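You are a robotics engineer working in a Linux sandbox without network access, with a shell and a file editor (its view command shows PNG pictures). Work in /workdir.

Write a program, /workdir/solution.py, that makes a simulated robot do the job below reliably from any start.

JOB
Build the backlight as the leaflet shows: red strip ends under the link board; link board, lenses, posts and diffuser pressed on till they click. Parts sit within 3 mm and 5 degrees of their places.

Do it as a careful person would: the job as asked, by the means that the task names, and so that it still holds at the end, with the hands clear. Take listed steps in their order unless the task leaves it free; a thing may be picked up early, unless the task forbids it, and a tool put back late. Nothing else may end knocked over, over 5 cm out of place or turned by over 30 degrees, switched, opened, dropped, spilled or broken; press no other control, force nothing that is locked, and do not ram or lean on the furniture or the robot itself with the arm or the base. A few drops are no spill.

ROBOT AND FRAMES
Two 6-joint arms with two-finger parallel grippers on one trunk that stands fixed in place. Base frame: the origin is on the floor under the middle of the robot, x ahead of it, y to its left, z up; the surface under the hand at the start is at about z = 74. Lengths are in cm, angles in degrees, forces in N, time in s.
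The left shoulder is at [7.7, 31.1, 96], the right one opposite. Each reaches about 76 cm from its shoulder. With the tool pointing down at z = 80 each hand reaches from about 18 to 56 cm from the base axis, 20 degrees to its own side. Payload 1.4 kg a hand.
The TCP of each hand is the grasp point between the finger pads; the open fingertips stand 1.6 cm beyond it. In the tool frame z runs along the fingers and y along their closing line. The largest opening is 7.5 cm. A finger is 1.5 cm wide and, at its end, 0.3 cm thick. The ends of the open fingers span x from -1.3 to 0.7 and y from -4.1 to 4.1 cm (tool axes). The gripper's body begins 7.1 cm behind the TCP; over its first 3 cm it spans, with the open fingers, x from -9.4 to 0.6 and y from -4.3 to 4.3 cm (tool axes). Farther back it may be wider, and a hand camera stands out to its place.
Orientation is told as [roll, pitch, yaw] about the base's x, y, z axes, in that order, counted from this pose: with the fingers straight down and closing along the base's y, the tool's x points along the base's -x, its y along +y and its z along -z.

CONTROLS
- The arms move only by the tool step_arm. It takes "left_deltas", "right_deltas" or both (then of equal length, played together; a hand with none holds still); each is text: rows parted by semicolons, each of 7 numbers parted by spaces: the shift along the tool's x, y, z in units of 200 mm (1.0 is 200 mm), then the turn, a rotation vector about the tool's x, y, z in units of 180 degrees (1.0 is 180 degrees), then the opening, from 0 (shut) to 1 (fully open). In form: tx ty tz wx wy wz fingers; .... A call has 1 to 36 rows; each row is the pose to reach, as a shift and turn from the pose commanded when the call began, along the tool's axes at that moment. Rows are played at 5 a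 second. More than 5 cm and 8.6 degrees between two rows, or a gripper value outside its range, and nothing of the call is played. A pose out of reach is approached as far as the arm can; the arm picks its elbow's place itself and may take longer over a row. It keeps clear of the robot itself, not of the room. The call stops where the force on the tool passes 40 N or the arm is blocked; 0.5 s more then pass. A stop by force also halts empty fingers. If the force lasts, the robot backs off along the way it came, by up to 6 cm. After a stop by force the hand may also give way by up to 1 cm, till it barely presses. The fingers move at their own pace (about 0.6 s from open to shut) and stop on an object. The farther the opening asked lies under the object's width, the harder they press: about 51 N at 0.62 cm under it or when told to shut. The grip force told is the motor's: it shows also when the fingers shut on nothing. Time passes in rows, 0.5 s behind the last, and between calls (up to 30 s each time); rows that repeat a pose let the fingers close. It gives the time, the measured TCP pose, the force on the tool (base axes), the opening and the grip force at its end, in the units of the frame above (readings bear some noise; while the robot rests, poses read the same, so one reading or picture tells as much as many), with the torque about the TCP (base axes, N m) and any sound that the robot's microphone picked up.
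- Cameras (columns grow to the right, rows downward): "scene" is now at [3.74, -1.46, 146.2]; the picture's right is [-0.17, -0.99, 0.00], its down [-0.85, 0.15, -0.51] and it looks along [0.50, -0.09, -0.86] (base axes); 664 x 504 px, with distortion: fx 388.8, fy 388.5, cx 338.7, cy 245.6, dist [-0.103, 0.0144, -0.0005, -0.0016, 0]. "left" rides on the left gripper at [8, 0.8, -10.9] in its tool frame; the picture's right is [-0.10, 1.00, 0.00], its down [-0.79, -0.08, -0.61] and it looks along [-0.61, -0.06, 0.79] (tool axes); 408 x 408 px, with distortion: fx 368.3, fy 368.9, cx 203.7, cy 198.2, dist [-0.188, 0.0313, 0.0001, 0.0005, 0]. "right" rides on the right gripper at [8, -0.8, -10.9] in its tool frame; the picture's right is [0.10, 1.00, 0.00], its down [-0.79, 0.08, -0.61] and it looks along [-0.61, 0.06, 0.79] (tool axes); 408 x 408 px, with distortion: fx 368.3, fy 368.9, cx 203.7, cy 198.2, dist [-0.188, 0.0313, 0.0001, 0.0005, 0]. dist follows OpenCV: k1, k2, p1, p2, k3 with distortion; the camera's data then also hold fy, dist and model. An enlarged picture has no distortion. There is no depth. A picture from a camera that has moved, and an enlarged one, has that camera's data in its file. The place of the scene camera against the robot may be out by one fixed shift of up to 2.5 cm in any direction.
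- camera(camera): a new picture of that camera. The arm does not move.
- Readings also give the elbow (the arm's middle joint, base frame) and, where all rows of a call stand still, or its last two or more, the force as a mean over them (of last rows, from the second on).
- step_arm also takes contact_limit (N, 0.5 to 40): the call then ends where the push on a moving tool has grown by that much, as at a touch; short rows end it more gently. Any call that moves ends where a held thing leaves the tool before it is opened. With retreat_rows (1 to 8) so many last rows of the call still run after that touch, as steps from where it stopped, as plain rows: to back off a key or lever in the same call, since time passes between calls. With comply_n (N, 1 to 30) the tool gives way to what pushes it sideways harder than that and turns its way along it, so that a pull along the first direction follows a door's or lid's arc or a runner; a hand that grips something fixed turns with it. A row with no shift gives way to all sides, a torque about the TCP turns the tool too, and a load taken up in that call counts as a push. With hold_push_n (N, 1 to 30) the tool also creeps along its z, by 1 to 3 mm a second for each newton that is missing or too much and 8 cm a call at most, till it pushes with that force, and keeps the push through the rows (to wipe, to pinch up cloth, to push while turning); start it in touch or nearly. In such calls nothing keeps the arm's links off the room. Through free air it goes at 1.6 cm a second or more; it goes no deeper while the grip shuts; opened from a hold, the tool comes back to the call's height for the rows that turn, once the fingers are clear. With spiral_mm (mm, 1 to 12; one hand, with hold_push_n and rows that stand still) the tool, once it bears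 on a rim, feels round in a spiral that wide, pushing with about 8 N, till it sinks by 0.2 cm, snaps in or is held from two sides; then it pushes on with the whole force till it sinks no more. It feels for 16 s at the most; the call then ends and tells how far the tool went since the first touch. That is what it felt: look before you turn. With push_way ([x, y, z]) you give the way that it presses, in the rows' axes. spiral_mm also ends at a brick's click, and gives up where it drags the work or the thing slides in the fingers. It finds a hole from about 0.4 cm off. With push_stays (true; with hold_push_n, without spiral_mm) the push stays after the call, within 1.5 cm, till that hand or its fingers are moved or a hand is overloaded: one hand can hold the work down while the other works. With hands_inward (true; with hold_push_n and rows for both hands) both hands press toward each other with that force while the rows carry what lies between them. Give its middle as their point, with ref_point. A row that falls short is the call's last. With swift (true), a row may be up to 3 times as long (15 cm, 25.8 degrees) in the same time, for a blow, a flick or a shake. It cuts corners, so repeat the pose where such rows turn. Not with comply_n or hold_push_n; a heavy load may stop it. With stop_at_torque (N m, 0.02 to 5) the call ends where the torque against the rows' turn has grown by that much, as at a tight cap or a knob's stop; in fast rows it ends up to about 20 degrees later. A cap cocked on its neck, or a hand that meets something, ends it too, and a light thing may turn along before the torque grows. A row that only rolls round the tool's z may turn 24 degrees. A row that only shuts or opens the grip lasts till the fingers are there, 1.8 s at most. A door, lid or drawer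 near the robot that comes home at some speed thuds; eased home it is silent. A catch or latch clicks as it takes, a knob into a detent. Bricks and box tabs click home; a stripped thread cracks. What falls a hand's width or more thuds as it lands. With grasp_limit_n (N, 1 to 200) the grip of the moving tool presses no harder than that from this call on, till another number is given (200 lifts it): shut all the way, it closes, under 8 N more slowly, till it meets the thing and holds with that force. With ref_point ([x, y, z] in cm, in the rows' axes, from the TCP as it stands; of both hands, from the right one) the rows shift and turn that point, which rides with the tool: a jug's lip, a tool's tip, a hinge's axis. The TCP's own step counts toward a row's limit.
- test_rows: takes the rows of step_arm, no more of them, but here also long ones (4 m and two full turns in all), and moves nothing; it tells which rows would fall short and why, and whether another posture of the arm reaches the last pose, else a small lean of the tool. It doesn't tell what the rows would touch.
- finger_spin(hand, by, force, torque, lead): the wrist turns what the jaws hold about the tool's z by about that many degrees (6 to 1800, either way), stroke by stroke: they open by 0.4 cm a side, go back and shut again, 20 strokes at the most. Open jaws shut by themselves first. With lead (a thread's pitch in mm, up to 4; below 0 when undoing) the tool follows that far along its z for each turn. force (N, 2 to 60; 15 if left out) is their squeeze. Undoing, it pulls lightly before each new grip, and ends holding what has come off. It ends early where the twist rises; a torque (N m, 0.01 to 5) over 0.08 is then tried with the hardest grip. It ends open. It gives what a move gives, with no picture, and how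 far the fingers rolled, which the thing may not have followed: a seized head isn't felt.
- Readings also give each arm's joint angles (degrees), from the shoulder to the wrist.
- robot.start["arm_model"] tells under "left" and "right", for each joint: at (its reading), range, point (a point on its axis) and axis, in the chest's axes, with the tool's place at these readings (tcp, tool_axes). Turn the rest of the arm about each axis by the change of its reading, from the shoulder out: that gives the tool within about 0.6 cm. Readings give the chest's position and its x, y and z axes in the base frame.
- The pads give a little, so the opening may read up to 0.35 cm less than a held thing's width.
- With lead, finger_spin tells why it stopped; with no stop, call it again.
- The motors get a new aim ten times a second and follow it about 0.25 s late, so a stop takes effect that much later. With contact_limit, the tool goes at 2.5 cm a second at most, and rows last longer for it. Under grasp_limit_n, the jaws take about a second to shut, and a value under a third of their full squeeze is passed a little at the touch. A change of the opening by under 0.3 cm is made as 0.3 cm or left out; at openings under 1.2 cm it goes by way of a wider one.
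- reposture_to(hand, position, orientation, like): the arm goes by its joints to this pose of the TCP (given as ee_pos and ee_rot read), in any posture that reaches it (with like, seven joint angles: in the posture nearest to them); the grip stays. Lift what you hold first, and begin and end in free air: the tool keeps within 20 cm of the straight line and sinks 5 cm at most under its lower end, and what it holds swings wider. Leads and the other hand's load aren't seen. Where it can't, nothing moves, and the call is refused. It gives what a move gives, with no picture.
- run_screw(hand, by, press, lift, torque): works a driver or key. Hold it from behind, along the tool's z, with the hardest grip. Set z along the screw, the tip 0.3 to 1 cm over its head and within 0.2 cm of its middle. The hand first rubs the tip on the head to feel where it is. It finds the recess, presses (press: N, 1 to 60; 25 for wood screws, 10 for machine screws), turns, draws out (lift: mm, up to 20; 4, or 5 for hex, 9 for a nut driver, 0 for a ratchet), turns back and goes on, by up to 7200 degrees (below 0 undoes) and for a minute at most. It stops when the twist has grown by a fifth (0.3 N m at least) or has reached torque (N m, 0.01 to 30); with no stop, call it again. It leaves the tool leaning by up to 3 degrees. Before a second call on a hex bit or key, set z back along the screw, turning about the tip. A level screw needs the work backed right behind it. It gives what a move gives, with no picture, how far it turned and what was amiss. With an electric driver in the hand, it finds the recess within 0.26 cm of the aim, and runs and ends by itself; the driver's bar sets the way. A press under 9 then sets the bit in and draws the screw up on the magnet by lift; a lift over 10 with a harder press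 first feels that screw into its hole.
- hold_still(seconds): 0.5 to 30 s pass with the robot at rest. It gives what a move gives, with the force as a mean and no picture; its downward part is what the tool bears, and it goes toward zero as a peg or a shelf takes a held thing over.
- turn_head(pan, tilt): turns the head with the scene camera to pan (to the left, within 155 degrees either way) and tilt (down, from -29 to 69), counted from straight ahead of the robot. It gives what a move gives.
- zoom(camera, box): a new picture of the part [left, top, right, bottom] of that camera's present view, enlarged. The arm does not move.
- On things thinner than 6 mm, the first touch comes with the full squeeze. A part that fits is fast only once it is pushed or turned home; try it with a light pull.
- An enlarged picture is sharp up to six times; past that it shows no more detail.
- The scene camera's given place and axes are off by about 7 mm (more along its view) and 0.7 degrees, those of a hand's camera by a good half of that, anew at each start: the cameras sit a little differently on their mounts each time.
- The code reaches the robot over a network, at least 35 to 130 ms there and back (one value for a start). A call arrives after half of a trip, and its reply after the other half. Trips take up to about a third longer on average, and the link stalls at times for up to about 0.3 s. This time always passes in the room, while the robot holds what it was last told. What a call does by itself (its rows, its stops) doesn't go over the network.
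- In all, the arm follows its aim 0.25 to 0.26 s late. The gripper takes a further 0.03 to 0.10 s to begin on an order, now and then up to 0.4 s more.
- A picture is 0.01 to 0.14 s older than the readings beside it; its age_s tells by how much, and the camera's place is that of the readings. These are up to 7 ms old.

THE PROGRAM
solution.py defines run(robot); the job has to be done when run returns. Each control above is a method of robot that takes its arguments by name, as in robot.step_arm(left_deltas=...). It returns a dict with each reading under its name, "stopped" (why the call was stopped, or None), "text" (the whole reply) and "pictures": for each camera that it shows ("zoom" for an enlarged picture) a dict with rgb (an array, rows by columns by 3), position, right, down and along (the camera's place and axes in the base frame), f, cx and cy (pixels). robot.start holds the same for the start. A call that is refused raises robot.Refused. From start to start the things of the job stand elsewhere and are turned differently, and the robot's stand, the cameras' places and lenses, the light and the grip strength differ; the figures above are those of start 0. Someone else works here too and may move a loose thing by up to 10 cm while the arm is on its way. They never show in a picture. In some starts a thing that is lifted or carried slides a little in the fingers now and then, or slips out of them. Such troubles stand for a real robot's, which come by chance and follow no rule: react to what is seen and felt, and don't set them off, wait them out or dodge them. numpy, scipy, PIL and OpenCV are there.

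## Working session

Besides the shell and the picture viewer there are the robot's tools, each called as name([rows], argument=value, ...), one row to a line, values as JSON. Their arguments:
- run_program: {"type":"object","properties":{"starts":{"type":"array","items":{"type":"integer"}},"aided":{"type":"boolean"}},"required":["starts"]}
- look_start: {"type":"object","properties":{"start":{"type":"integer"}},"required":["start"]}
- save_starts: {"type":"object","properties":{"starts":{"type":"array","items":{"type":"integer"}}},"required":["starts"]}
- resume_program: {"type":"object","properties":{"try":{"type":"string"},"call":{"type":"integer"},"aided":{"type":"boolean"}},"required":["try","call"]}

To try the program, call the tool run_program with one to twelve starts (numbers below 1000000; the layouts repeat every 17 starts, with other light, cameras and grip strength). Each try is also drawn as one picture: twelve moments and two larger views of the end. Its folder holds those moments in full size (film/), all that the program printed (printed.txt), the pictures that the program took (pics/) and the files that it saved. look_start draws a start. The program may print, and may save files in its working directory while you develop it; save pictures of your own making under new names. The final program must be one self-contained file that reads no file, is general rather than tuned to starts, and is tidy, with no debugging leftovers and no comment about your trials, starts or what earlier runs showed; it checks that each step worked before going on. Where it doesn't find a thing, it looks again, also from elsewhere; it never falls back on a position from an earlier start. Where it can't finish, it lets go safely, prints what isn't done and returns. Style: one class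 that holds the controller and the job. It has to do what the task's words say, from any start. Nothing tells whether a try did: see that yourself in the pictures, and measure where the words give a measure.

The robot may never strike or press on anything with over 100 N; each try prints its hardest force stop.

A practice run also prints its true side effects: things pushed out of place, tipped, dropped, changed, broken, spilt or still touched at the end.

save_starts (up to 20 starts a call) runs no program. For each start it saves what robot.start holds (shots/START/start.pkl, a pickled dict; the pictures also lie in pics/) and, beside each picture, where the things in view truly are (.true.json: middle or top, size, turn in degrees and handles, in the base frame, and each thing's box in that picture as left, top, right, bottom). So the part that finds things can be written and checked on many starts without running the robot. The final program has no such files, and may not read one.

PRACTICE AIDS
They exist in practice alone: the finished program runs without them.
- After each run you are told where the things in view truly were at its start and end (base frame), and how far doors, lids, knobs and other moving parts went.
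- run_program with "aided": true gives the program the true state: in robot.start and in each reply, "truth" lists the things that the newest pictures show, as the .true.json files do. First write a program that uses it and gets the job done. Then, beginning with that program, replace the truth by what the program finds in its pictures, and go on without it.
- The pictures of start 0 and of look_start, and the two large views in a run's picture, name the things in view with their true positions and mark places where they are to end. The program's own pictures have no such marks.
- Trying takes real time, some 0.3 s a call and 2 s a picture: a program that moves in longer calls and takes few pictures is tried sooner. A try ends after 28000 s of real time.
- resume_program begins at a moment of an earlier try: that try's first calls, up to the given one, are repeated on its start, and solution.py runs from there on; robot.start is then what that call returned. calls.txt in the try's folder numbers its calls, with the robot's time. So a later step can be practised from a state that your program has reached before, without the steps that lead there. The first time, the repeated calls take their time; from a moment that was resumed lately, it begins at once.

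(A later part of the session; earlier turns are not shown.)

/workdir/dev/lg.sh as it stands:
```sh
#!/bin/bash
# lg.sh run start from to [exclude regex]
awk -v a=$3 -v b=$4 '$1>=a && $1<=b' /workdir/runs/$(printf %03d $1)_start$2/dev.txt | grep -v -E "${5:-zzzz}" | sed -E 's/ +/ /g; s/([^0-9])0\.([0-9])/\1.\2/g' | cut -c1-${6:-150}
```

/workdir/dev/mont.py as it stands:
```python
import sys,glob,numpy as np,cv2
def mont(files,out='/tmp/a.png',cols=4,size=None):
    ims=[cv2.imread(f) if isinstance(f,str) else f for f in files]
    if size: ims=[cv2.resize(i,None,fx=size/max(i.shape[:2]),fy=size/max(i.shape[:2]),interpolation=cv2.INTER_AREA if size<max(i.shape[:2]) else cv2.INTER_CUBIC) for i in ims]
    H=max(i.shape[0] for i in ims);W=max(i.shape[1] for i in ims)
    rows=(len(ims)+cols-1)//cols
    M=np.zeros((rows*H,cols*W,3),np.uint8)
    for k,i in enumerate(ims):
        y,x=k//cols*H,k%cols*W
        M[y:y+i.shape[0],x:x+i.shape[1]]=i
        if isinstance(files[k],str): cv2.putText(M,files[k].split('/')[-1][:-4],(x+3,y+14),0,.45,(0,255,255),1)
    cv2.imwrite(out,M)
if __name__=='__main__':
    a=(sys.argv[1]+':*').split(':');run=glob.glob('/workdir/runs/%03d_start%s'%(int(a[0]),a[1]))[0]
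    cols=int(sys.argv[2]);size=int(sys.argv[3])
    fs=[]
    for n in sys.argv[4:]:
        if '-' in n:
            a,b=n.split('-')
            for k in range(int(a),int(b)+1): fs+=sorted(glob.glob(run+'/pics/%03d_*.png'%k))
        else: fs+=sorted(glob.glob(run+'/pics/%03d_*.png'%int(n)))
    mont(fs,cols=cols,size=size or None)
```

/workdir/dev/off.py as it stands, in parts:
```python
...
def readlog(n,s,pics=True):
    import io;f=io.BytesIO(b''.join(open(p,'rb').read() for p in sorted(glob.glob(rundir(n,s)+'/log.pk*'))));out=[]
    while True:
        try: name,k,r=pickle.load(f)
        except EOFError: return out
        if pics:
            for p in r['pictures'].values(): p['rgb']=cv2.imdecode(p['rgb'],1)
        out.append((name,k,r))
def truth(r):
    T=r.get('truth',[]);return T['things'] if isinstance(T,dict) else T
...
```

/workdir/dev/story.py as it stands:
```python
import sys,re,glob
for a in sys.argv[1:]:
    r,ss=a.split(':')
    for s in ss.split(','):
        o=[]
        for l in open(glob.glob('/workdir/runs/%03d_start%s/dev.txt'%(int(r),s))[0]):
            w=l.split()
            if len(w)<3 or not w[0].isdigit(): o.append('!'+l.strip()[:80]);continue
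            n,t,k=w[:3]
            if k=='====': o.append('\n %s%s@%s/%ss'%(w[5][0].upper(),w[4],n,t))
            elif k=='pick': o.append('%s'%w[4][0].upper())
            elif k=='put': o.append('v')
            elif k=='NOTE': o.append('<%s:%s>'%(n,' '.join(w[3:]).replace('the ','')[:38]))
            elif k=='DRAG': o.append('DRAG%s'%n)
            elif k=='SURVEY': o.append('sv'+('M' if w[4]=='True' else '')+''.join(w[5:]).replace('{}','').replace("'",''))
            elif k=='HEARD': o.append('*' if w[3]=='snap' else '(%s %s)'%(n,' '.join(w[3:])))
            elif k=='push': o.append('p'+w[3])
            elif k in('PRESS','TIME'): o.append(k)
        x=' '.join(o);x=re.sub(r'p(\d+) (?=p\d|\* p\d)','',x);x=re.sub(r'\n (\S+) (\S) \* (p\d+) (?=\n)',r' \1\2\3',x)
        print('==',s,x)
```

run_program(starts=[85,86,88,90,91,93,94,95,97,98,100,101], aided=true)

```text
start 85: the program ran to its end; ended at 1009 s after 708 calls; force stops 0; side effects: none; picture: runs/032_start85/film.png
truly, at the start (base frame, cm): backlight pan middle [42.7, -17.6, 75.6], turned -15.0 degrees; light strip middle [32.3, 11.0, 75.6], turned -90.0 degrees; light strip middle [37.7, 11.0, 75.6], turned -90.0 degrees; link board middle [70.8, 15.1, 74.5], turned 36.0 degrees; frosted lens middle [57.1, 23.9, 75.0], turned 65.0 degrees; frosted lens middle [37.7, 31.3, 74.5], turned -84.0 degrees; frosted lens middle [44.7, 30.5, 74.5], turned -111.0 degrees; frosted lens middle [33.2, -3.1, 74.5], turned 101.0 degrees; frosted lens middle [50.4, 14.7, 75.1], turned -47.0 degrees; frosted lens middle [65.1, 3.8, 74.5], turned -104.0 degrees; frosted lens middle [43.8, 14.0, 74.5], turned 173.0 degrees; frosted lens middle [61.7, -8.0, 74.5], turned 40.0 degrees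; support post middle [36.4, 27.5, 74.6], turned -21.0 degrees; support post middle [50.2, 27.4, 74.6], turned -57.0 degrees; support post middle [43.4, 8.8, 74.6], turned 104.0 degrees; framed diffuser middle [43.4, -49.9, 75.0], turned -121.0 degrees
truly, at the end (base frame, cm): backlight pan middle [42.6, -17.5, 75.6], turned -15.0 degrees; light strip middle [43.7, -13.4, 75.4], turned -16.0 degrees; link board middle [32.2, -14.7, 76.3], turned 165.0 degrees; frosted lens middle [37.9, -11.8, 75.8], turned 85.0 degrees; frosted lens middle [42.9, -13.2, 75.8], turned -67.0 degrees; frosted lens middle [47.9, -14.6, 75.8], turned 171.0 degrees; support post middle [50.9, -19.8, 75.8], turned 27.0 degrees; support post middle [44.3, -18.0, 75.8], turned 36.0 degrees; support post middle [37.8, -16.2, 75.8], turned -24.0 degrees; framed diffuser middle [42.6, -17.5, 77.4], turned -15.0 degrees; strip rest middle [35.0, 11.0, 74.6], turned -90.0 degrees
filled 15 t 1009.0

start 86: the program ran to its end; ended at 834 s after 600 calls; force stops 0; side effects: none; picture: runs/032_start86/film.png
truly, at the start (base frame, cm): backlight pan middle [45.2, -3.9, 75.6], turned -17.0 degrees; light strip middle [26.1, 5.5, 75.0], turned -85.0 degrees; light strip middle [21.7, 22.2, 74.4], turned -91.0 degrees; link board middle [38.6, 20.2, 74.8], turned -178.0 degrees; frosted lens middle [39.7, 45.3, 74.5], turned -127.0 degrees; frosted lens middle [58.2, 42.4, 74.5], turned -2.0 degrees; frosted lens middle [45.2, 11.1, 74.5], turned -94.0 degrees; frosted lens middle [37.1, 11.7, 74.5], turned 3.0 degrees; frosted lens middle [58.8, 12.5, 74.5], turned 85.0 degrees; frosted lens middle [66.2, 26.7, 74.5], turned 110.0 degrees; frosted lens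 middle [32.3, 12.0, 74.5], turned -155.0 degrees; support post middle [61.5, 26.3, 74.6], turned 52.0 degrees; support post middle [37.5, 27.3, 74.6], turned -104.0 degrees; support post middle [60.3, 18.3, 74.6], turned 42.0 degrees; framed diffuser middle [50.0, -42.8, 75.0], turned 93.0 degrees; strip rest middle [30.0, 26.0, 74.6], turned -90.0 degrees
truly, at the end (base frame, cm): backlight pan middle [45.1, -3.9, 75.6], turned -18.0 degrees; light strip middle [46.4, 0.1, 75.4], turned -18.0 degrees; link board middle [34.8, -0.6, 76.3], turned 163.0 degrees; frosted lens middle [45.6, 0.3, 75.8], turned 171.0 degrees; frosted lens middle [40.7, 1.9, 75.8], turned -158.0 degrees; support post middle [53.3, -6.5, 75.8], turned -26.0 degrees; support post middle [40.3, -2.4, 75.8], turned 127.0 degrees; framed diffuser middle [45.1, -3.9, 77.4], turned 162.0 degrees; strip rest middle [30.0, 26.0, 74.6], turned -90.0 degrees; parts board middle [47.5, 26.0, 74.3], turned -90.0 degrees
filled 15 t 833.5

start 88: the program ran to its end; ended at 1080 s after 740 calls; force stops 0; side effects: none; picture: runs/032_start88/film.png
truly, at the start (base frame, cm): backlight pan middle [41.6, -15.7, 75.6], turned -122.0 degrees; light strip middle [20.8, 13.4, 75.1], turned 87.0 degrees; light strip middle [27.7, 16.0, 75.6], turned -90.0 degrees; link board middle [21.3, -13.4, 74.5], turned -23.0 degrees; frosted lens middle [49.6, 5.9, 75.1], turned -19.0 degrees; frosted lens middle [41.3, 33.8, 74.5], turned -28.0 degrees; frosted lens middle [45.3, 12.1, 75.1], turned 62.0 degrees; frosted lens middle [61.1, 15.6, 74.5], turned 55.0 degrees; frosted lens middle [43.8, 19.0, 75.1], turned -133.0 degrees; frosted lens middle [33.6, 32.4, 74.5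], turned 12.0 degrees; frosted lens middle [54.6, 18.9, 74.5], turned 58.0 degrees; support post middle [41.5, 11.4, 75.2], turned 162.0 degrees; support post middle [51.7, 31.2, 74.6], turned 175.0 degrees; support post middle [60.3, 23.4, 74.6], turned 170.0 degrees; framed diffuser middle [39.7, -54.3, 75.0], turned 102.0 degrees; strip rest middle [25.0, 16.0, 74.6], turned -90.0 degrees
truly, at the end (base frame, cm): backlight pan middle [41.5, -15.7, 75.6], turned -122.0 degrees; light strip middle [37.9, -13.5, 75.4], turned -122.0 degrees; frosted lens middle [32.7, -21.6, 75.8], turned 8.0 degrees; frosted lens middle [35.5, -17.2, 75.8], turned -180.0 degrees; frosted lens middle [41.1, -8.4, 75.8], turned 26.0 degrees; frosted lens middle [38.3, -12.8, 75.8], turned -127.0 degrees; support post middle [36.9, -23.0, 75.8], turned 22.0 degrees; framed diffuser middle [41.5, -15.7, 77.4], turned -122.0 degrees; strip rest middle [25.0, 16.1, 74.6], turned -90.0 degrees; parts board middle [42.5, 16.0, 74.3], turned -90.0 degrees
filled 15 t 1080.3

start 90: the program ran to its end; ended at 938 s after 680 calls; force stops 0; side effects: none; picture: runs/032_start90/film.png
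truly, at the start (base frame, cm): backlight pan middle [38.2, -7.8, 75.6], turned -91.0 degrees; light strip middle [19.6, 19.0, 75.6], turned -89.0 degrees; light strip middle [25.0, 19.1, 75.6], turned -89.0 degrees; link board middle [51.0, 17.7, 75.0], turned 80.0 degrees; frosted lens middle [53.0, 23.6, 74.5], turned -76.0 degrees; frosted lens middle [25.5, 1.6, 74.5], turned -151.0 degrees; frosted lens middle [54.7, -5.1, 74.5], turned -29.0 degrees; frosted lens middle [24.3, -9.3, 74.5], turned 10.0 degrees; frosted lens middle [49.8, 1.3, 74.5], turned 169.0 degrees; frosted lens middle [32.0, 25.7, 74.5], turned -161.0 degrees; frosted lens middle [32.0, 12.8, 74.5], turned 8.0 degrees; support post middle [30.0, 34.8, 74.6], turned 22.0 degrees; support post middle [36.1, 6.5, 74.6], turned -88.0 degrees; support post middle [46.3, 39.3, 74.6], turned 77.0 degrees; framed diffuser middle [37.6, -40.7, 75.0], turned -177.0 degrees; parts board middle [42.5, 21.0, 74.3], turned -90.0 degrees
truly, at the end (base frame, cm): backlight pan middle [38.2, -7.8, 75.6], turned -91.0 degrees; light strip middle [34.0, -7.8, 75.4], turned -92.0 degrees; light strip middle [42.4, -7.9, 75.4], turned -91.0 degrees; link board middle [38.4, 3.0, 76.3], turned 89.0 degrees; frosted lens middle [42.4, -7.1, 75.8], turned -152.0 degrees; frosted lens middle [42.5, -1.9, 75.8], turned -7.0 degrees; frosted lens middle [34.2, -1.8, 75.8], turned 152.0 degrees; support post middle [38.0, -16.4, 75.8], turned 85.0 degrees; support post middle [38.3, -2.8, 75.8], turned 26.0 degrees; framed diffuser middle [38.2, -7.8, 77.4], turned -91.0 degrees; strip rest middle [22.3, 19.1, 74.6], turned -89.0 degrees; parts board middle [42.4, 20.9, 74.3], turned -89.0 degrees
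filled 15 t 937.9

start 91: the program ran to its end; ended at 808 s after 589 calls; force stops 0; side effects: none; picture: runs/032_start91/film.png
truly, at the start (base frame, cm): backlight pan middle [30.5, -11.7, 75.6], turned 83.0 degrees; light strip middle [21.4, 28.3, 75.6], turned -79.0 degrees; light strip middle [27.4, 17.9, 75.6], turned -93.0 degrees; link board middle [47.1, -5.9, 74.5], turned -21.0 degrees; frosted lens middle [46.3, 6.4, 74.5], turned 166.0 degrees; frosted lens middle [34.0, 34.5, 74.5], turned -87.0 degrees; frosted lens middle [44.2, 37.4, 74.5], turned 128.0 degrees; frosted lens middle [55.5, 35.5, 74.5], turned -146.0 degrees; frosted lens middle [49.8, 31.9, 75.1], turned 12.0 degrees; frosted lens middle [37.7, 40.9, 74.5], turned -165.0 degrees; frosted lens middle [33.5, 27.8, 74.5], turned 80.0 degrees; support post middle [32.9, 12.8, 74.6], turned 82.0 degrees; support post middle [43.7, 26.8, 75.2], turned -156.0 degrees; support post middle [40.0, 30.9, 75.2], turned -106.0 degrees; framed diffuser middle [48.8, -46.9, 75.0], turned 61.0 degrees; strip rest middle [24.7, 18.1, 74.6], turned -93.0 degrees
truly, at the end (base frame, cm): backlight pan middle [30.4, -11.7, 75.6], turned 83.0 degrees; support post middle [31.4, -3.1, 75.8], turned -167.0 degrees; framed diffuser middle [30.4, -11.7, 77.4], turned -97.0 degrees; strip rest middle [24.7, 18.1, 74.6], turned -93.0 degrees; parts board middle [42.4, 21.0, 74.3], turned -90.0 degrees
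filled 15 t 808.3

start 93: the program ran to its end; ended at 1153 s after 735 calls; force stops 0; side effects: none; picture: runs/032_start93/film.png
truly, at the start (base frame, cm): backlight pan middle [46.5, -20.1, 75.6], turned 5.0 degrees; light strip middle [29.3, 15.8, 75.4], turned -91.0 degrees; light strip middle [23.8, 16.3, 74.9], turned -94.0 degrees; link board middle [51.0, 6.8, 75.1], turned 18.0 degrees; frosted lens middle [41.3, 19.7, 74.9], turned 10.0 degrees; frosted lens middle [49.0, 18.2, 75.1], turned 86.0 degrees; frosted lens middle [23.2, -16.4, 74.5], turned -60.0 degrees; frosted lens middle [49.4, 29.9, 74.5], turned -95.0 degrees; frosted lens middle [55.2, 18.1, 75.1], turned -116.0 degrees; frosted lens middle [35.4, 29.6, 74.5], turned -122.0 degrees; frosted lens middle [37.7, 12.8, 74.5], turned -11.0 degrees; frosted lens middle [42.1, 34.5, 74.5], turned 80.0 degrees; support post middle [57.4, 6.3, 74.7], turned 45.0 degrees; support post middle [62.9, 15.0, 74.6], turned 33.0 degrees; support post middle [68.1, 24.4, 74.6], turned -31.0 degrees; framed diffuser middle [53.1, -54.3, 75.0], turned -110.0 degrees
truly, at the end (base frame, cm): backlight pan middle [46.4, -20.2, 75.6], turned 5.0 degrees; light strip middle [46.0, -16.0, 75.4], turned 5.0 degrees; link board middle [35.6, -21.1, 76.3], turned 5.0 degrees; frosted lens middle [50.3, -15.6, 75.8], turned 16.0 degrees; frosted lens middle [40.0, -16.5, 75.8], turned -71.0 degrees; frosted lens middle [45.2, -16.1, 75.8], turned -52.0 degrees; support post middle [48.2, -20.0, 75.8], turned -1.0 degrees; framed diffuser middle [46.4, -20.2, 77.4], turned 5.0 degrees; strip rest middle [30.0, 11.0, 74.6], turned -90.0 degrees
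filled 15 t 1152.9

start 94: the program ran to its end; ended at 992 s after 666 calls; force stops 0; side effects: none; picture: runs/032_start94/film.png
truly, at the start (base frame, cm): backlight pan middle [44.7, -23.7, 75.6], turned -91.0 degrees; light strip middle [37.1, 6.6, 75.3], turned 96.0 degrees; light strip middle [46.1, 29.8, 74.4], turned 175.0 degrees; link board middle [29.4, -19.7, 74.5], turned -11.0 degrees; frosted lens middle [48.1, 0.6, 75.1], turned 178.0 degrees; frosted lens middle [32.3, -9.8, 74.5], turned -53.0 degrees; frosted lens middle [44.4, 20.4, 75.1], turned -79.0 degrees; frosted lens middle [54.1, -7.2, 74.5], turned -29.0 degrees; frosted lens middle [53.7, 23.6, 74.9], turned -74.0 degrees; frosted lens middle [65.2, 7.2, 74.5], turned -83.0 degrees; frosted lens middle [64.6, -13.5, 74.5], turned 158.0 degrees; frosted lens middle [27.0, 13.6, 74.5], turned 16.0 degrees; support post middle [72.5, 17.2, 74.6], turned 39.0 degrees; support post middle [44.4, -2.2, 74.8], turned -105.0 degrees; support post middle [59.3, -16.2, 74.6], turned 152.0 degrees; framed diffuser middle [53.1, -54.0, 75.0], turned -86.0 degrees
truly, at the end (base frame, cm): backlight pan middle [44.7, -23.8, 75.6], turned -91.0 degrees; light strip middle [40.5, -23.7, 75.4], turned -91.0 degrees; link board middle [44.8, -13.0, 76.3], turned -91.0 degrees; frosted lens middle [40.6, -17.7, 75.8], turned 130.0 degrees; frosted lens middle [40.5, -22.9, 75.8], turned 156.0 degrees; support post middle [44.5, -32.4, 75.8], turned -38.0 degrees; support post middle [44.7, -18.8, 75.8], turned -22.0 degrees; support post middle [44.6, -25.6, 75.8], turned -176.0 degrees; framed diffuser middle [44.7, -23.8, 77.4], turned 89.0 degrees; strip rest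 middle [35.0, 11.0, 74.6], turned -90.0 degrees
filled 15 t 991.5

start 95: the program ran to its end; ended at 1128 s after 726 calls; force stops 0; side effects: none; picture: runs/032_start95/film.png
truly, at the start (base frame, cm): backlight pan middle [41.2, -19.4, 75.6], turned 1.0 degrees; light strip middle [35.0, 21.3, 75.6], turned -88.0 degrees; light strip middle [40.6, 21.4, 75.6], turned -81.0 degrees; link board middle [61.2, 14.3, 75.0], turned -118.0 degrees; frosted lens middle [46.1, 23.9, 75.1], turned 12.0 degrees; frosted lens middle [63.0, 0.6, 74.5], turned 4.0 degrees; frosted lens middle [58.2, 32.5, 75.1], turned 161.0 degrees; frosted lens middle [76.3, 15.0, 74.5], turned -72.0 degrees; frosted lens middle [48.1, 9.2, 75.1], turned 64.0 degrees; frosted lens middle [41.7, 3.0, 74.5], turned 165.0 degrees; frosted lens middle [47.3, 39.8, 74.5], turned -1.0 degrees; frosted lens middle [29.4, 36.8, 74.5], turned 44.0 degrees; support post middle [28.3, 18.9, 74.6], turned -70.0 degrees; support post middle [48.4, -4.8, 74.6], turned -1.0 degrees; support post middle [72.6, 27.0, 74.6], turned -130.0 degrees; framed diffuser middle [50.5, -52.9, 75.0], turned -22.0 degrees
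truly, at the end (base frame, cm): backlight pan middle [41.2, -19.4, 75.6], turned 1.0 degrees; light strip middle [41.0, -15.2, 75.4], turned 1.0 degrees; link board middle [30.4, -19.6, 76.3], turned 1.0 degrees; frosted lens middle [35.0, -15.3, 75.8], turned 152.0 degrees; support post middle [49.8, -19.2, 75.8], turned -155.0 degrees; framed diffuser middle [41.2, -19.4, 77.4], turned 1.0 degrees; strip rest middle [37.7, 21.4, 74.6], turned -88.0 degrees; parts board middle [52.5, 20.9, 74.3], turned -90.0 degrees
filled 15 t 1128.1

start 97: the program ran to its end; ended at 1806 s after 1002 calls; force stops 0; side effects: none; picture: runs/032_start97/film.png
truly, at the start (base frame, cm): backlight pan middle [45.2, -0.9, 75.6], turned -96.0 degrees; light strip middle [31.6, 30.1, 75.6], turned -80.0 degrees; light strip middle [41.9, 33.5, 74.8], turned -115.0 degrees; link board middle [61.4, 16.3, 74.9], turned 43.0 degrees; frosted lens middle [37.5, 16.3, 74.5], turned -52.0 degrees; frosted lens middle [67.4, 30.3, 74.5], turned -34.0 degrees; frosted lens middle [42.7, 49.0, 74.5], turned 154.0 degrees; frosted lens middle [29.9, 7.6, 74.5], turned -68.0 degrees; frosted lens middle [74.1, 23.6, 74.5], turned 110.0 degrees; frosted lens middle [74.4, 38.8, 74.5], turned -151.0 degrees; frosted lens middle [58.6, 8.8, 74.5], turned -26.0 degrees; frosted lens middle [57.0, 53.6, 74.5], turned -9.0 degrees; support post middle [56.5, 24.4, 75.2], turned -82.0 degrees; support post middle [54.9, 43.6, 75.2], turned 23.0 degrees; support post middle [53.1, 27.2, 75.2], turned 12.0 degrees; framed diffuser middle [46.0, -37.8, 75.0], turned 170.0 degrees
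truly, at the end (base frame, cm): backlight pan middle [44.9, -0.8, 75.6], turned -95.0 degrees; framed diffuser middle [44.9, -0.8, 77.4], turned -95.0 degrees; strip rest middle [34.0, 30.6, 74.6], turned -81.0 degrees; parts board middle [51.8, 31.1, 74.3], turned -88.0 degrees
filled 15 t 1805.5

start 98: the program ran to its end; ended at 1025 s after 681 calls; force stops 0; side effects: none; picture: runs/032_start98/film.png
truly, at the start (base frame, cm): backlight pan middle [44.7, -22.2, 75.6], turned 94.0 degrees; light strip middle [31.2, 4.9, 75.6], turned -89.0 degrees; light strip middle [36.6, 5.0, 75.6], turned -89.0 degrees; link board middle [46.3, 5.2, 75.1], turned -25.0 degrees; frosted lens middle [52.0, 9.1, 75.1], turned 66.0 degrees; frosted lens middle [62.5, 19.1, 74.5], turned -171.0 degrees; frosted lens middle [53.1, -4.9, 74.5], turned -93.0 degrees; frosted lens middle [31.1, -12.3, 74.5], turned -144.0 degrees; frosted lens middle [67.6, 20.7, 74.5], turned 26.0 degrees; frosted lens middle [42.2, 16.7, 74.5], turned 60.0 degrees; frosted lens middle [56.8, 22.3, 75.1], turned 49.0 degrees; frosted lens middle [61.0, -12.4, 74.5], turned 179.0 degrees; support post middle [64.6, -6.2, 74.6], turned 160.0 degrees; support post middle [67.9, 0.5, 74.6], turned -89.0 degrees; support post middle [41.7, 23.5, 74.6], turned -23.0 degrees; framed diffuser middle [48.8, -57.2, 75.0], turned 1.0 degrees
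truly, at the end (base frame, cm): backlight pan middle [44.7, -22.2, 75.6], turned 95.0 degrees; support post middle [44.0, -13.7, 75.8], turned -35.0 degrees; framed diffuser middle [44.7, -22.2, 77.4], turned 95.0 degrees
filled 15 t 1024.9

start 100: the program ran to its end; ended at 854 s after 617 calls; force stops 0; side effects: none; picture: runs/032_start100/film.png
truly, at the start (base frame, cm): backlight pan middle [42.4, -26.4, 75.6], turned -159.0 degrees; light strip middle [30.7, 12.0, 75.6], turned -84.0 degrees; light strip middle [36.0, 12.6, 75.6], turned -84.0 degrees; link board middle [60.7, 26.1, 74.9], turned 167.0 degrees; frosted lens middle [42.2, 17.5, 74.5], turned 80.0 degrees; frosted lens middle [51.6, -5.8, 74.5], turned -83.0 degrees; frosted lens middle [60.5, -16.4, 74.5], turned 86.0 degrees; frosted lens middle [46.0, -8.2, 74.5], turned 116.0 degrees; frosted lens middle [55.8, 23.2, 75.1], turned -170.0 degrees; frosted lens middle [54.2, 6.3, 75.1], turned -66.0 degrees; frosted lens middle [56.1, -5.3, 74.5], turned 27.0 degrees; frosted lens middle [31.7, -6.7, 74.5], turned -66.0 degrees; support post middle [44.6, 30.0, 74.6], turned 155.0 degrees; support post middle [65.1, 11.0, 74.6], turned -52.0 degrees; support post middle [36.4, -9.1, 74.6], turned -67.0 degrees; framed diffuser middle [64.7, -57.6, 75.0], turned -47.0 degrees
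truly, at the end (base frame, cm): backlight pan middle [42.2, -26.5, 75.6], turned -159.0 degrees; support post middle [34.2, -29.6, 75.8], turned 13.0 degrees; framed diffuser middle [42.2, -26.5, 77.4], turned 21.0 degrees; strip rest middle [33.3, 12.3, 74.6], turned -84.0 degrees
filled 15 t 854.2

start 101: the program ran to its end; ended at 1160 s after 767 calls; force stops 0; side effects: none; picture: runs/032_start101/film.png
truly, at the start (base frame, cm): backlight pan middle [30.7, -21.2, 75.6], turned 158.0 degrees; light strip middle [17.6, 15.8, 75.6], turned -91.0 degrees; light strip middle [23.0, 15.8, 75.6], turned -91.0 degrees; link board middle [28.3, 10.3, 74.5], turned -5.0 degrees; frosted lens middle [54.2, 33.8, 74.5], turned -91.0 degrees; frosted lens middle [54.7, 18.4, 74.5], turned -149.0 degrees; frosted lens middle [49.3, 18.4, 74.5], turned -145.0 degrees; frosted lens middle [39.5, 21.4, 75.1], turned -20.0 degrees; frosted lens middle [46.6, -1.2, 74.5], turned -132.0 degrees; frosted lens middle [26.0, 38.3, 74.5], turned -64.0 degrees; frosted lens middle [60.0, 17.9, 74.5], turned -35.0 degrees; frosted lens middle [23.9, 1.7, 74.5], turned 176.0 degrees; support post middle [34.7, 4.9, 75.2], turned 40.0 degrees; support post middle [54.3, 5.3, 74.6], turned 127.0 degrees; support post middle [46.4, 32.6, 74.6], turned 71.0 degrees; framed diffuser middle [31.0, -57.1, 75.0], turned -126.0 degrees
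truly, at the end (base frame, cm): backlight pan middle [30.2, -21.2, 75.6], turned 158.0 degrees; light strip middle [31.8, -17.3, 75.4], turned 158.0 degrees; light strip middle [28.6, -25.1, 75.4], turned 158.0 degrees; link board middle [40.2, -25.3, 76.3], turned -22.0 degrees; frosted lens middle [27.8, -15.7, 75.8], turned -143.0 degrees; frosted lens middle [22.9, -13.7, 75.8], turned -157.0 degrees; frosted lens middle [32.6, -17.6, 75.8], turned 147.0 degrees; frosted lens middle [34.2, -27.3, 75.8], turned 176.0 degrees; frosted lens middle [24.5, -23.4, 75.8], turned -26.0 degrees; frosted lens middle [29.3, -25.4, 75.8], turned -175.0 degrees; support post middle [34.9, -23.1, 75.8], turned -86.0 degrees; support post middle [22.3, -17.9, 75.8], turned -3.0 degrees; support post middle [28.6, -20.5, 75.8], turned 30.0 degrees; framed diffuser middle [30.2, -21.2, 77.4], turned -22.0 degrees; strip rest middle [20.3, 15.7, 74.6], turned -91.0 degrees; parts board middle [37.5, 16.0, 74.3], turned -90.0 degrees
filled 15 t 1159.8
```

```bash
cd /workdir/dev; export PYTHONPATH=$PYTHONPATH:.; cp -r ../src src_032; python story.py 32:85,86,88,90,91,93,94,95,97,98,100,101 | grep "==\|<\|DRAG\|p32\|p38" | sed 's/\.00//g' | cut -c1-700
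```

```text
== 85 svM sv 
 S1@54/95s R v R <110:strip is not down on its place> R sv 
 B2@143/205s DRAG143 sv L v R p8 p14 * p20 
 L4@239/347s L <242:lens does not lie as it did> R * p8 
 D14@660/944s R PRESS p8 p14 * p20 <708:backlight is built>
== 86 svM sv 
 D14@546/756s R PRESS p8 p14 p20 * p26 <600:backlight is built>
== 88 svM{post:-1} sv 
 B2@108/153s R <110:board does not lie as it did> R v R p8 p14 p20 * p26 
 D14@620/936s R <622:diffuser does not lie as it did> R <626:diffuser does not lie as it did> R <675:diffuser is not down on its place> sv 
 D14@684/1008s R PRESS p8 p14 p20 * p26 <740:backlight is built>
== 90 svM sv 
 L8@262/347s L <272:left arm stopped: stopped in row 6 (le> sv L <284:lens does not lie as it did> L <296:left arm stopped: stopped in row 6 (le> sv L sv * p8 
 L9@343/438s L <345:lens does not lie as it did> R * p8 
 D14@627/865s R PRESS p8 p14 p20 * p26 <680:backlight is built>
== 91 svM sv 
 L8@270/382s L <284:left arm stopped: stopped in row 5 (le> sv R p8 * p14 
 D14@543/740s R PRESS p8 p14 p20 * p26 <589:backlight is built>
== 93 svM sv 
 P11@501/831s L <517:post has turned in fingers> <521:post has turned in fingers> v R p8 p14 p20 * p26 
 P12@558/916s L <575:post has turned in fingers> v R p8 * p14 
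 D14@671/1070s R PRESS p8 p14 p20 * p26 <735:backlight is built>
== 94 svM sv 
 P13@522/765s DRAG522 sv L v R v R p8 p14 * p20 sv 
 D14@617/918s R PRESS p8 p14 p20 * p26 <666:backlight is built>
== 95 svM sv 
 L10@406/653s DRAG406 sv L v R p8 * p14 
 P13@577/904s DRAG577 sv L v L v R p8 p14 * p20 sv 
 D14@674/1056s R PRESS p8 p14 * p20 <726:backlight is built>
== 97 svM sv 
 B2@92/142s L p8 p14 p20 p26 <127:left arm stopped: stopped in row 6 (le> p32 <128:board did not click> v L p8 p14 * p20 
 L9@344/492s L v R <379:right arm stopped: stopped in row 6 (r> sv L v R * p8 
 L10@439/626s DRAG439 sv L v R p8 * p14 
 P13@595/870s L v R v R <650:right arm stopped: stopped in row 7 (r> sv{post:1} sv{post:1} <672:no post can be reached> sv{post:1} <751:no post can be reached> sv{post:1} sv{post:1} <807:no post can be reached> sv{post:1} <822:no post can be reached> sv{post:1} R v R v R p8 p14 * p20 sv 
 D14@933/1711s R <943:right arm stopped: stopped in row 6 (r> sv R PRESS p8 p14 * p20 <1002:backlight is built>
== 98 svM sv 
 L10@352/542s L <356:lens does not lie as it did> sv L p8 * p14 
 P12@440/673s R v R <477:right arm stopped: stopped in row 12 (> sv R v R p8 p14 * p20 
 P13@535/818s DRAG535 sv DRAG552 sv R v R p8 * p14 sv 
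 D14@625/948s R PRESS p8 p14 p20 * p26 <681:backlight is built>
== 100 svM sv 
 S1@53/96s R <62:right arm stopped: stopped in row 6 (r> sv R sv 
 P13@493/693s L <508:post has turned in fingers> v R p8 p14 p20 * p26 sv 
 D14@554/774s R PRESS p8 p14 p20 * p26 <617:backlight is built>
== 101 svM{rack:1,strip:1} sv{strip:1} 
 S0@28/61s <30:no strip can be reached> L v R 
 B2@144/239s R <152:fingers missed board> sv R p8 * p14 
 P13@555/867s L v R v R <611:post has turned in fingers> <630:post came down beside its place> <634:right arm does not follow its aim> sv <669:post came down beside its place> v R p8 p14 p20 * p26 sv 
 D14@714/1091s R PRESS p8 p14 p20 p26 * p32 <767:backlight is built>
```

```bash
cd /workdir/dev; export PYTHONPATH=$PYTHONPATH:.; bash lg.sh 32 97 636 845 "hold |peak|seat \(|guess|blot" 140 | head -50; cat > /tmp/t1.py <<'E'
from off import *
L=readlog(32,97,pics=False)
last=None
for i in range(640,850):
    n,k,r=L[i]
    P=[(t['centre'],t['yaw'],t['tilt']) for t in truth(r) if 'post' in t['name'] and abs(t['centre'][2]-75.8)>.15]
    if P: print(i,n,k.get('camera'),P)
E
python /tmp/t1.py | head -30
```

```text
638 960 pick post right [35.59 -51.51 74.00] .28 .80 1.30 [-.00 -.02 1.77] .32 False
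645 969 at grasp [.13 -.09 .05 -.08 -.37 .14]
646 969 target err [.09 -.06 .09] tilt 0/0
647 971 width 1.20 [-.16 -.00 -.05 -.15 -.32 -.14]
649 973 true err [.02 -.10 .10] tilt 0/0
649 973 holding .52 None
650 975 NOTE the right arm stopped: stopped in row 7 (right hand): the held thing left the tool; the commanded pose is now the measured one
660 982 SURVEY moved False {'post': 1}
666 982 SURVEY moved False {'post': 1}
672 1025 NOTE no post can be reached
681 1044 SURVEY moved False {'post': 1}
712 1156 obs False lens 849 [44.46 -43.83 75.01] .45 44 s4
720 1180 obs False lens 805 [39.65 -5.12 76.01] .62 47 s0
720 1180 obs False lens 805 [39.65 -5.12 76.01] .42 39 s5
725 1204 obs False board 23 [45.06 9.93 75.86] .58 185 s0
734 1228 obs False lens 849 [44.50 -43.80 75.01] .49 48 s9
734 1228 obs False lens 849 [44.50 -43.80 75.01] .23 40 s3
745 1270 obs False board 23 [45.08 9.94 75.86] .57 91 s1
751 1287 NOTE no post can be reached
761 1295 obs False lens 1095 [47.27 -11.83 75.06] .55 30 s4
761 1295 SURVEY moved False {'post': 1}
767 1295 SURVEY moved False {'post': 1}
798 1412 obs False lens 1450 [44.37 -44.12 75.92] .59 38 s1
798 1412 obs False lens 1450 [44.37 -44.12 75.92] .59 52 s7
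807 1439 obs False lens 1407 [39.66 -5.08 76.02] .43 40 s0
807 1439 obs False lens 1407 [39.66 -5.08 76.02] .66 36 s4
807 1439 NOTE no post can be reached
816 1453 obs False lens 1458 [44.04 -43.51 75.01] .48 51 s4
816 1453 SURVEY moved False {'post': 1}
822 1488 NOTE no post can be reached
831 1499 SURVEY moved False {'post': 1}
640 camera right [([36.5, -51.4, 75.3], -100.0, 0)]
641 step_arm None [([36.5, -51.4, 75.3], -100.0, 0)]
642 zoom right [([36.5, -51.4, 75.3], -100.0, 0)]
643 step_arm None [([36.5, -51.4, 75.3], -100.0, 0)]
644 zoom right [([36.5, -51.4, 75.3], -100.0, 0)]
645 step_arm None [([36.5, -51.4, 75.3], -100.0, 0)]
646 zoom right [([36.5, -51.4, 75.3], -100.0, 0)]
647 step_arm None [([36.6, -51.3, 75.4], -100.0, 0)]
648 step_arm None [([36.5, -51.3, 79.8], -100.0, 0)]
649 zoom right [([36.5, -51.3, 79.8], -100.0, 0)]
650 step_arm None [([45.7, -43.9, 75.6], -118.0, 90)]
651 step_arm None [([45.7, -43.9, 75.6], -118.0, 90)]
652 step_arm None [([45.7, -43.9, 75.6], -118.0, 90)]
653 reposture_to None [([45.7, -43.9, 75.6], -118.0, 90)]
654 step_arm None [([45.7, -43.9, 75.6], -118.0, 90)]
655 zoom scene [([45.7, -43.9, 75.6], -118.0, 90)]
656 zoom scene [([45.7, -43.9, 75.6], -118.0, 90)]
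657 zoom scene [([45.7, -43.9, 75.6], -118.0, 90)]
658 zoom scene [([45.7, -43.9, 75.6], -118.0, 90)]
659 zoom scene [([45.7, -43.9, 75.6], -118.0, 90)]
660 zoom scene [([45.7, -43.9, 75.6], -118.0, 90)]
661 zoom scene [([45.7, -43.9, 75.6], -118.0, 90)]
662 zoom scene [([45.7, -43.9, 75.6], -118.0, 90)]
663 zoom scene [([45.7, -43.9, 75.6], -118.0, 90)]
664 zoom scene [([45.7, -43.9, 75.6], -118.0, 90)]
665 zoom scene [([45.7, -43.9, 75.6], -118.0, 90)]
666 zoom scene [([45.7, -43.9, 75.6], -118.0, 90)]
667 step_arm None [([45.7, -43.9, 75.6], -118.0, 90)]
668 camera right [([45.7, -43.9, 75.6], -118.0, 90)]
669 step_arm None [([45.7, -43.9, 75.6], -118.0, 90)]Exception ignored on flushing sys.stdout:
BrokenPipeError: [Errno 32] Broken pipe
```

```bash
cd /workdir; ls; ls dev | head -100; wc -l src/*.py; diff -r src dev/src_032 && echo same
```

```text
__pycache__
dev
dev.txt
pics
runs
shots
solution.py
src
start0
a1.py
a2.py
a3.py
a4.py
a5.py
a6.py
a7.py
a8.py
a9.py
aimlog.py
b1.py
b2.py
b3.py
c1.py
c2.py
c3.py
cond.sh
d1.py
d2.py
d3.py
d4.py
d5.py
d6.py
d7.py
d8.py
d9.py
devhead.py
devlib.py
devlib_old.py
e1.py
e2.py
e3.py
e4.py
e5.py
e6.py
e7.py
e8.py
ed.py
fitpar.py
h1.py
h2.py
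h3.py
h4.py
j1.py
j2.py
j3.py
k0.py
kin0.py
land.py
lg.sh
lib0.py
lib1.py
m1.py
m2.py
m3.py
m4.py
mk.sh
mock.py
mockall.sh
models.py
mont.py
off.py
par.json
pl1.py
pl2.py
pl3.py
pl4.py
pv.py
q1.py
q10.py
q2.py
q3.py
q4.py
q5.py
q6.py
q7.py
q8.py
q9.py
r1.py
r2.py
rp.py
sh1.py
sh2.py
sh3.py
sl1.py
src_018
src_026
src_027
src_029
src_032
story.py
t1.py
t2.py
t3.py
t4.py
t5.py
t6.py
top.py
u1.py
u2.py
   502 src/p1_geom.py
   365 src/p2_models.py
   444 src/p3_base.py
   275 src/p4_find.py
   157 src/p5_plan.py
   283 src/p6_handle.py
   143 src/p7_job.py
  2169 total
same
```

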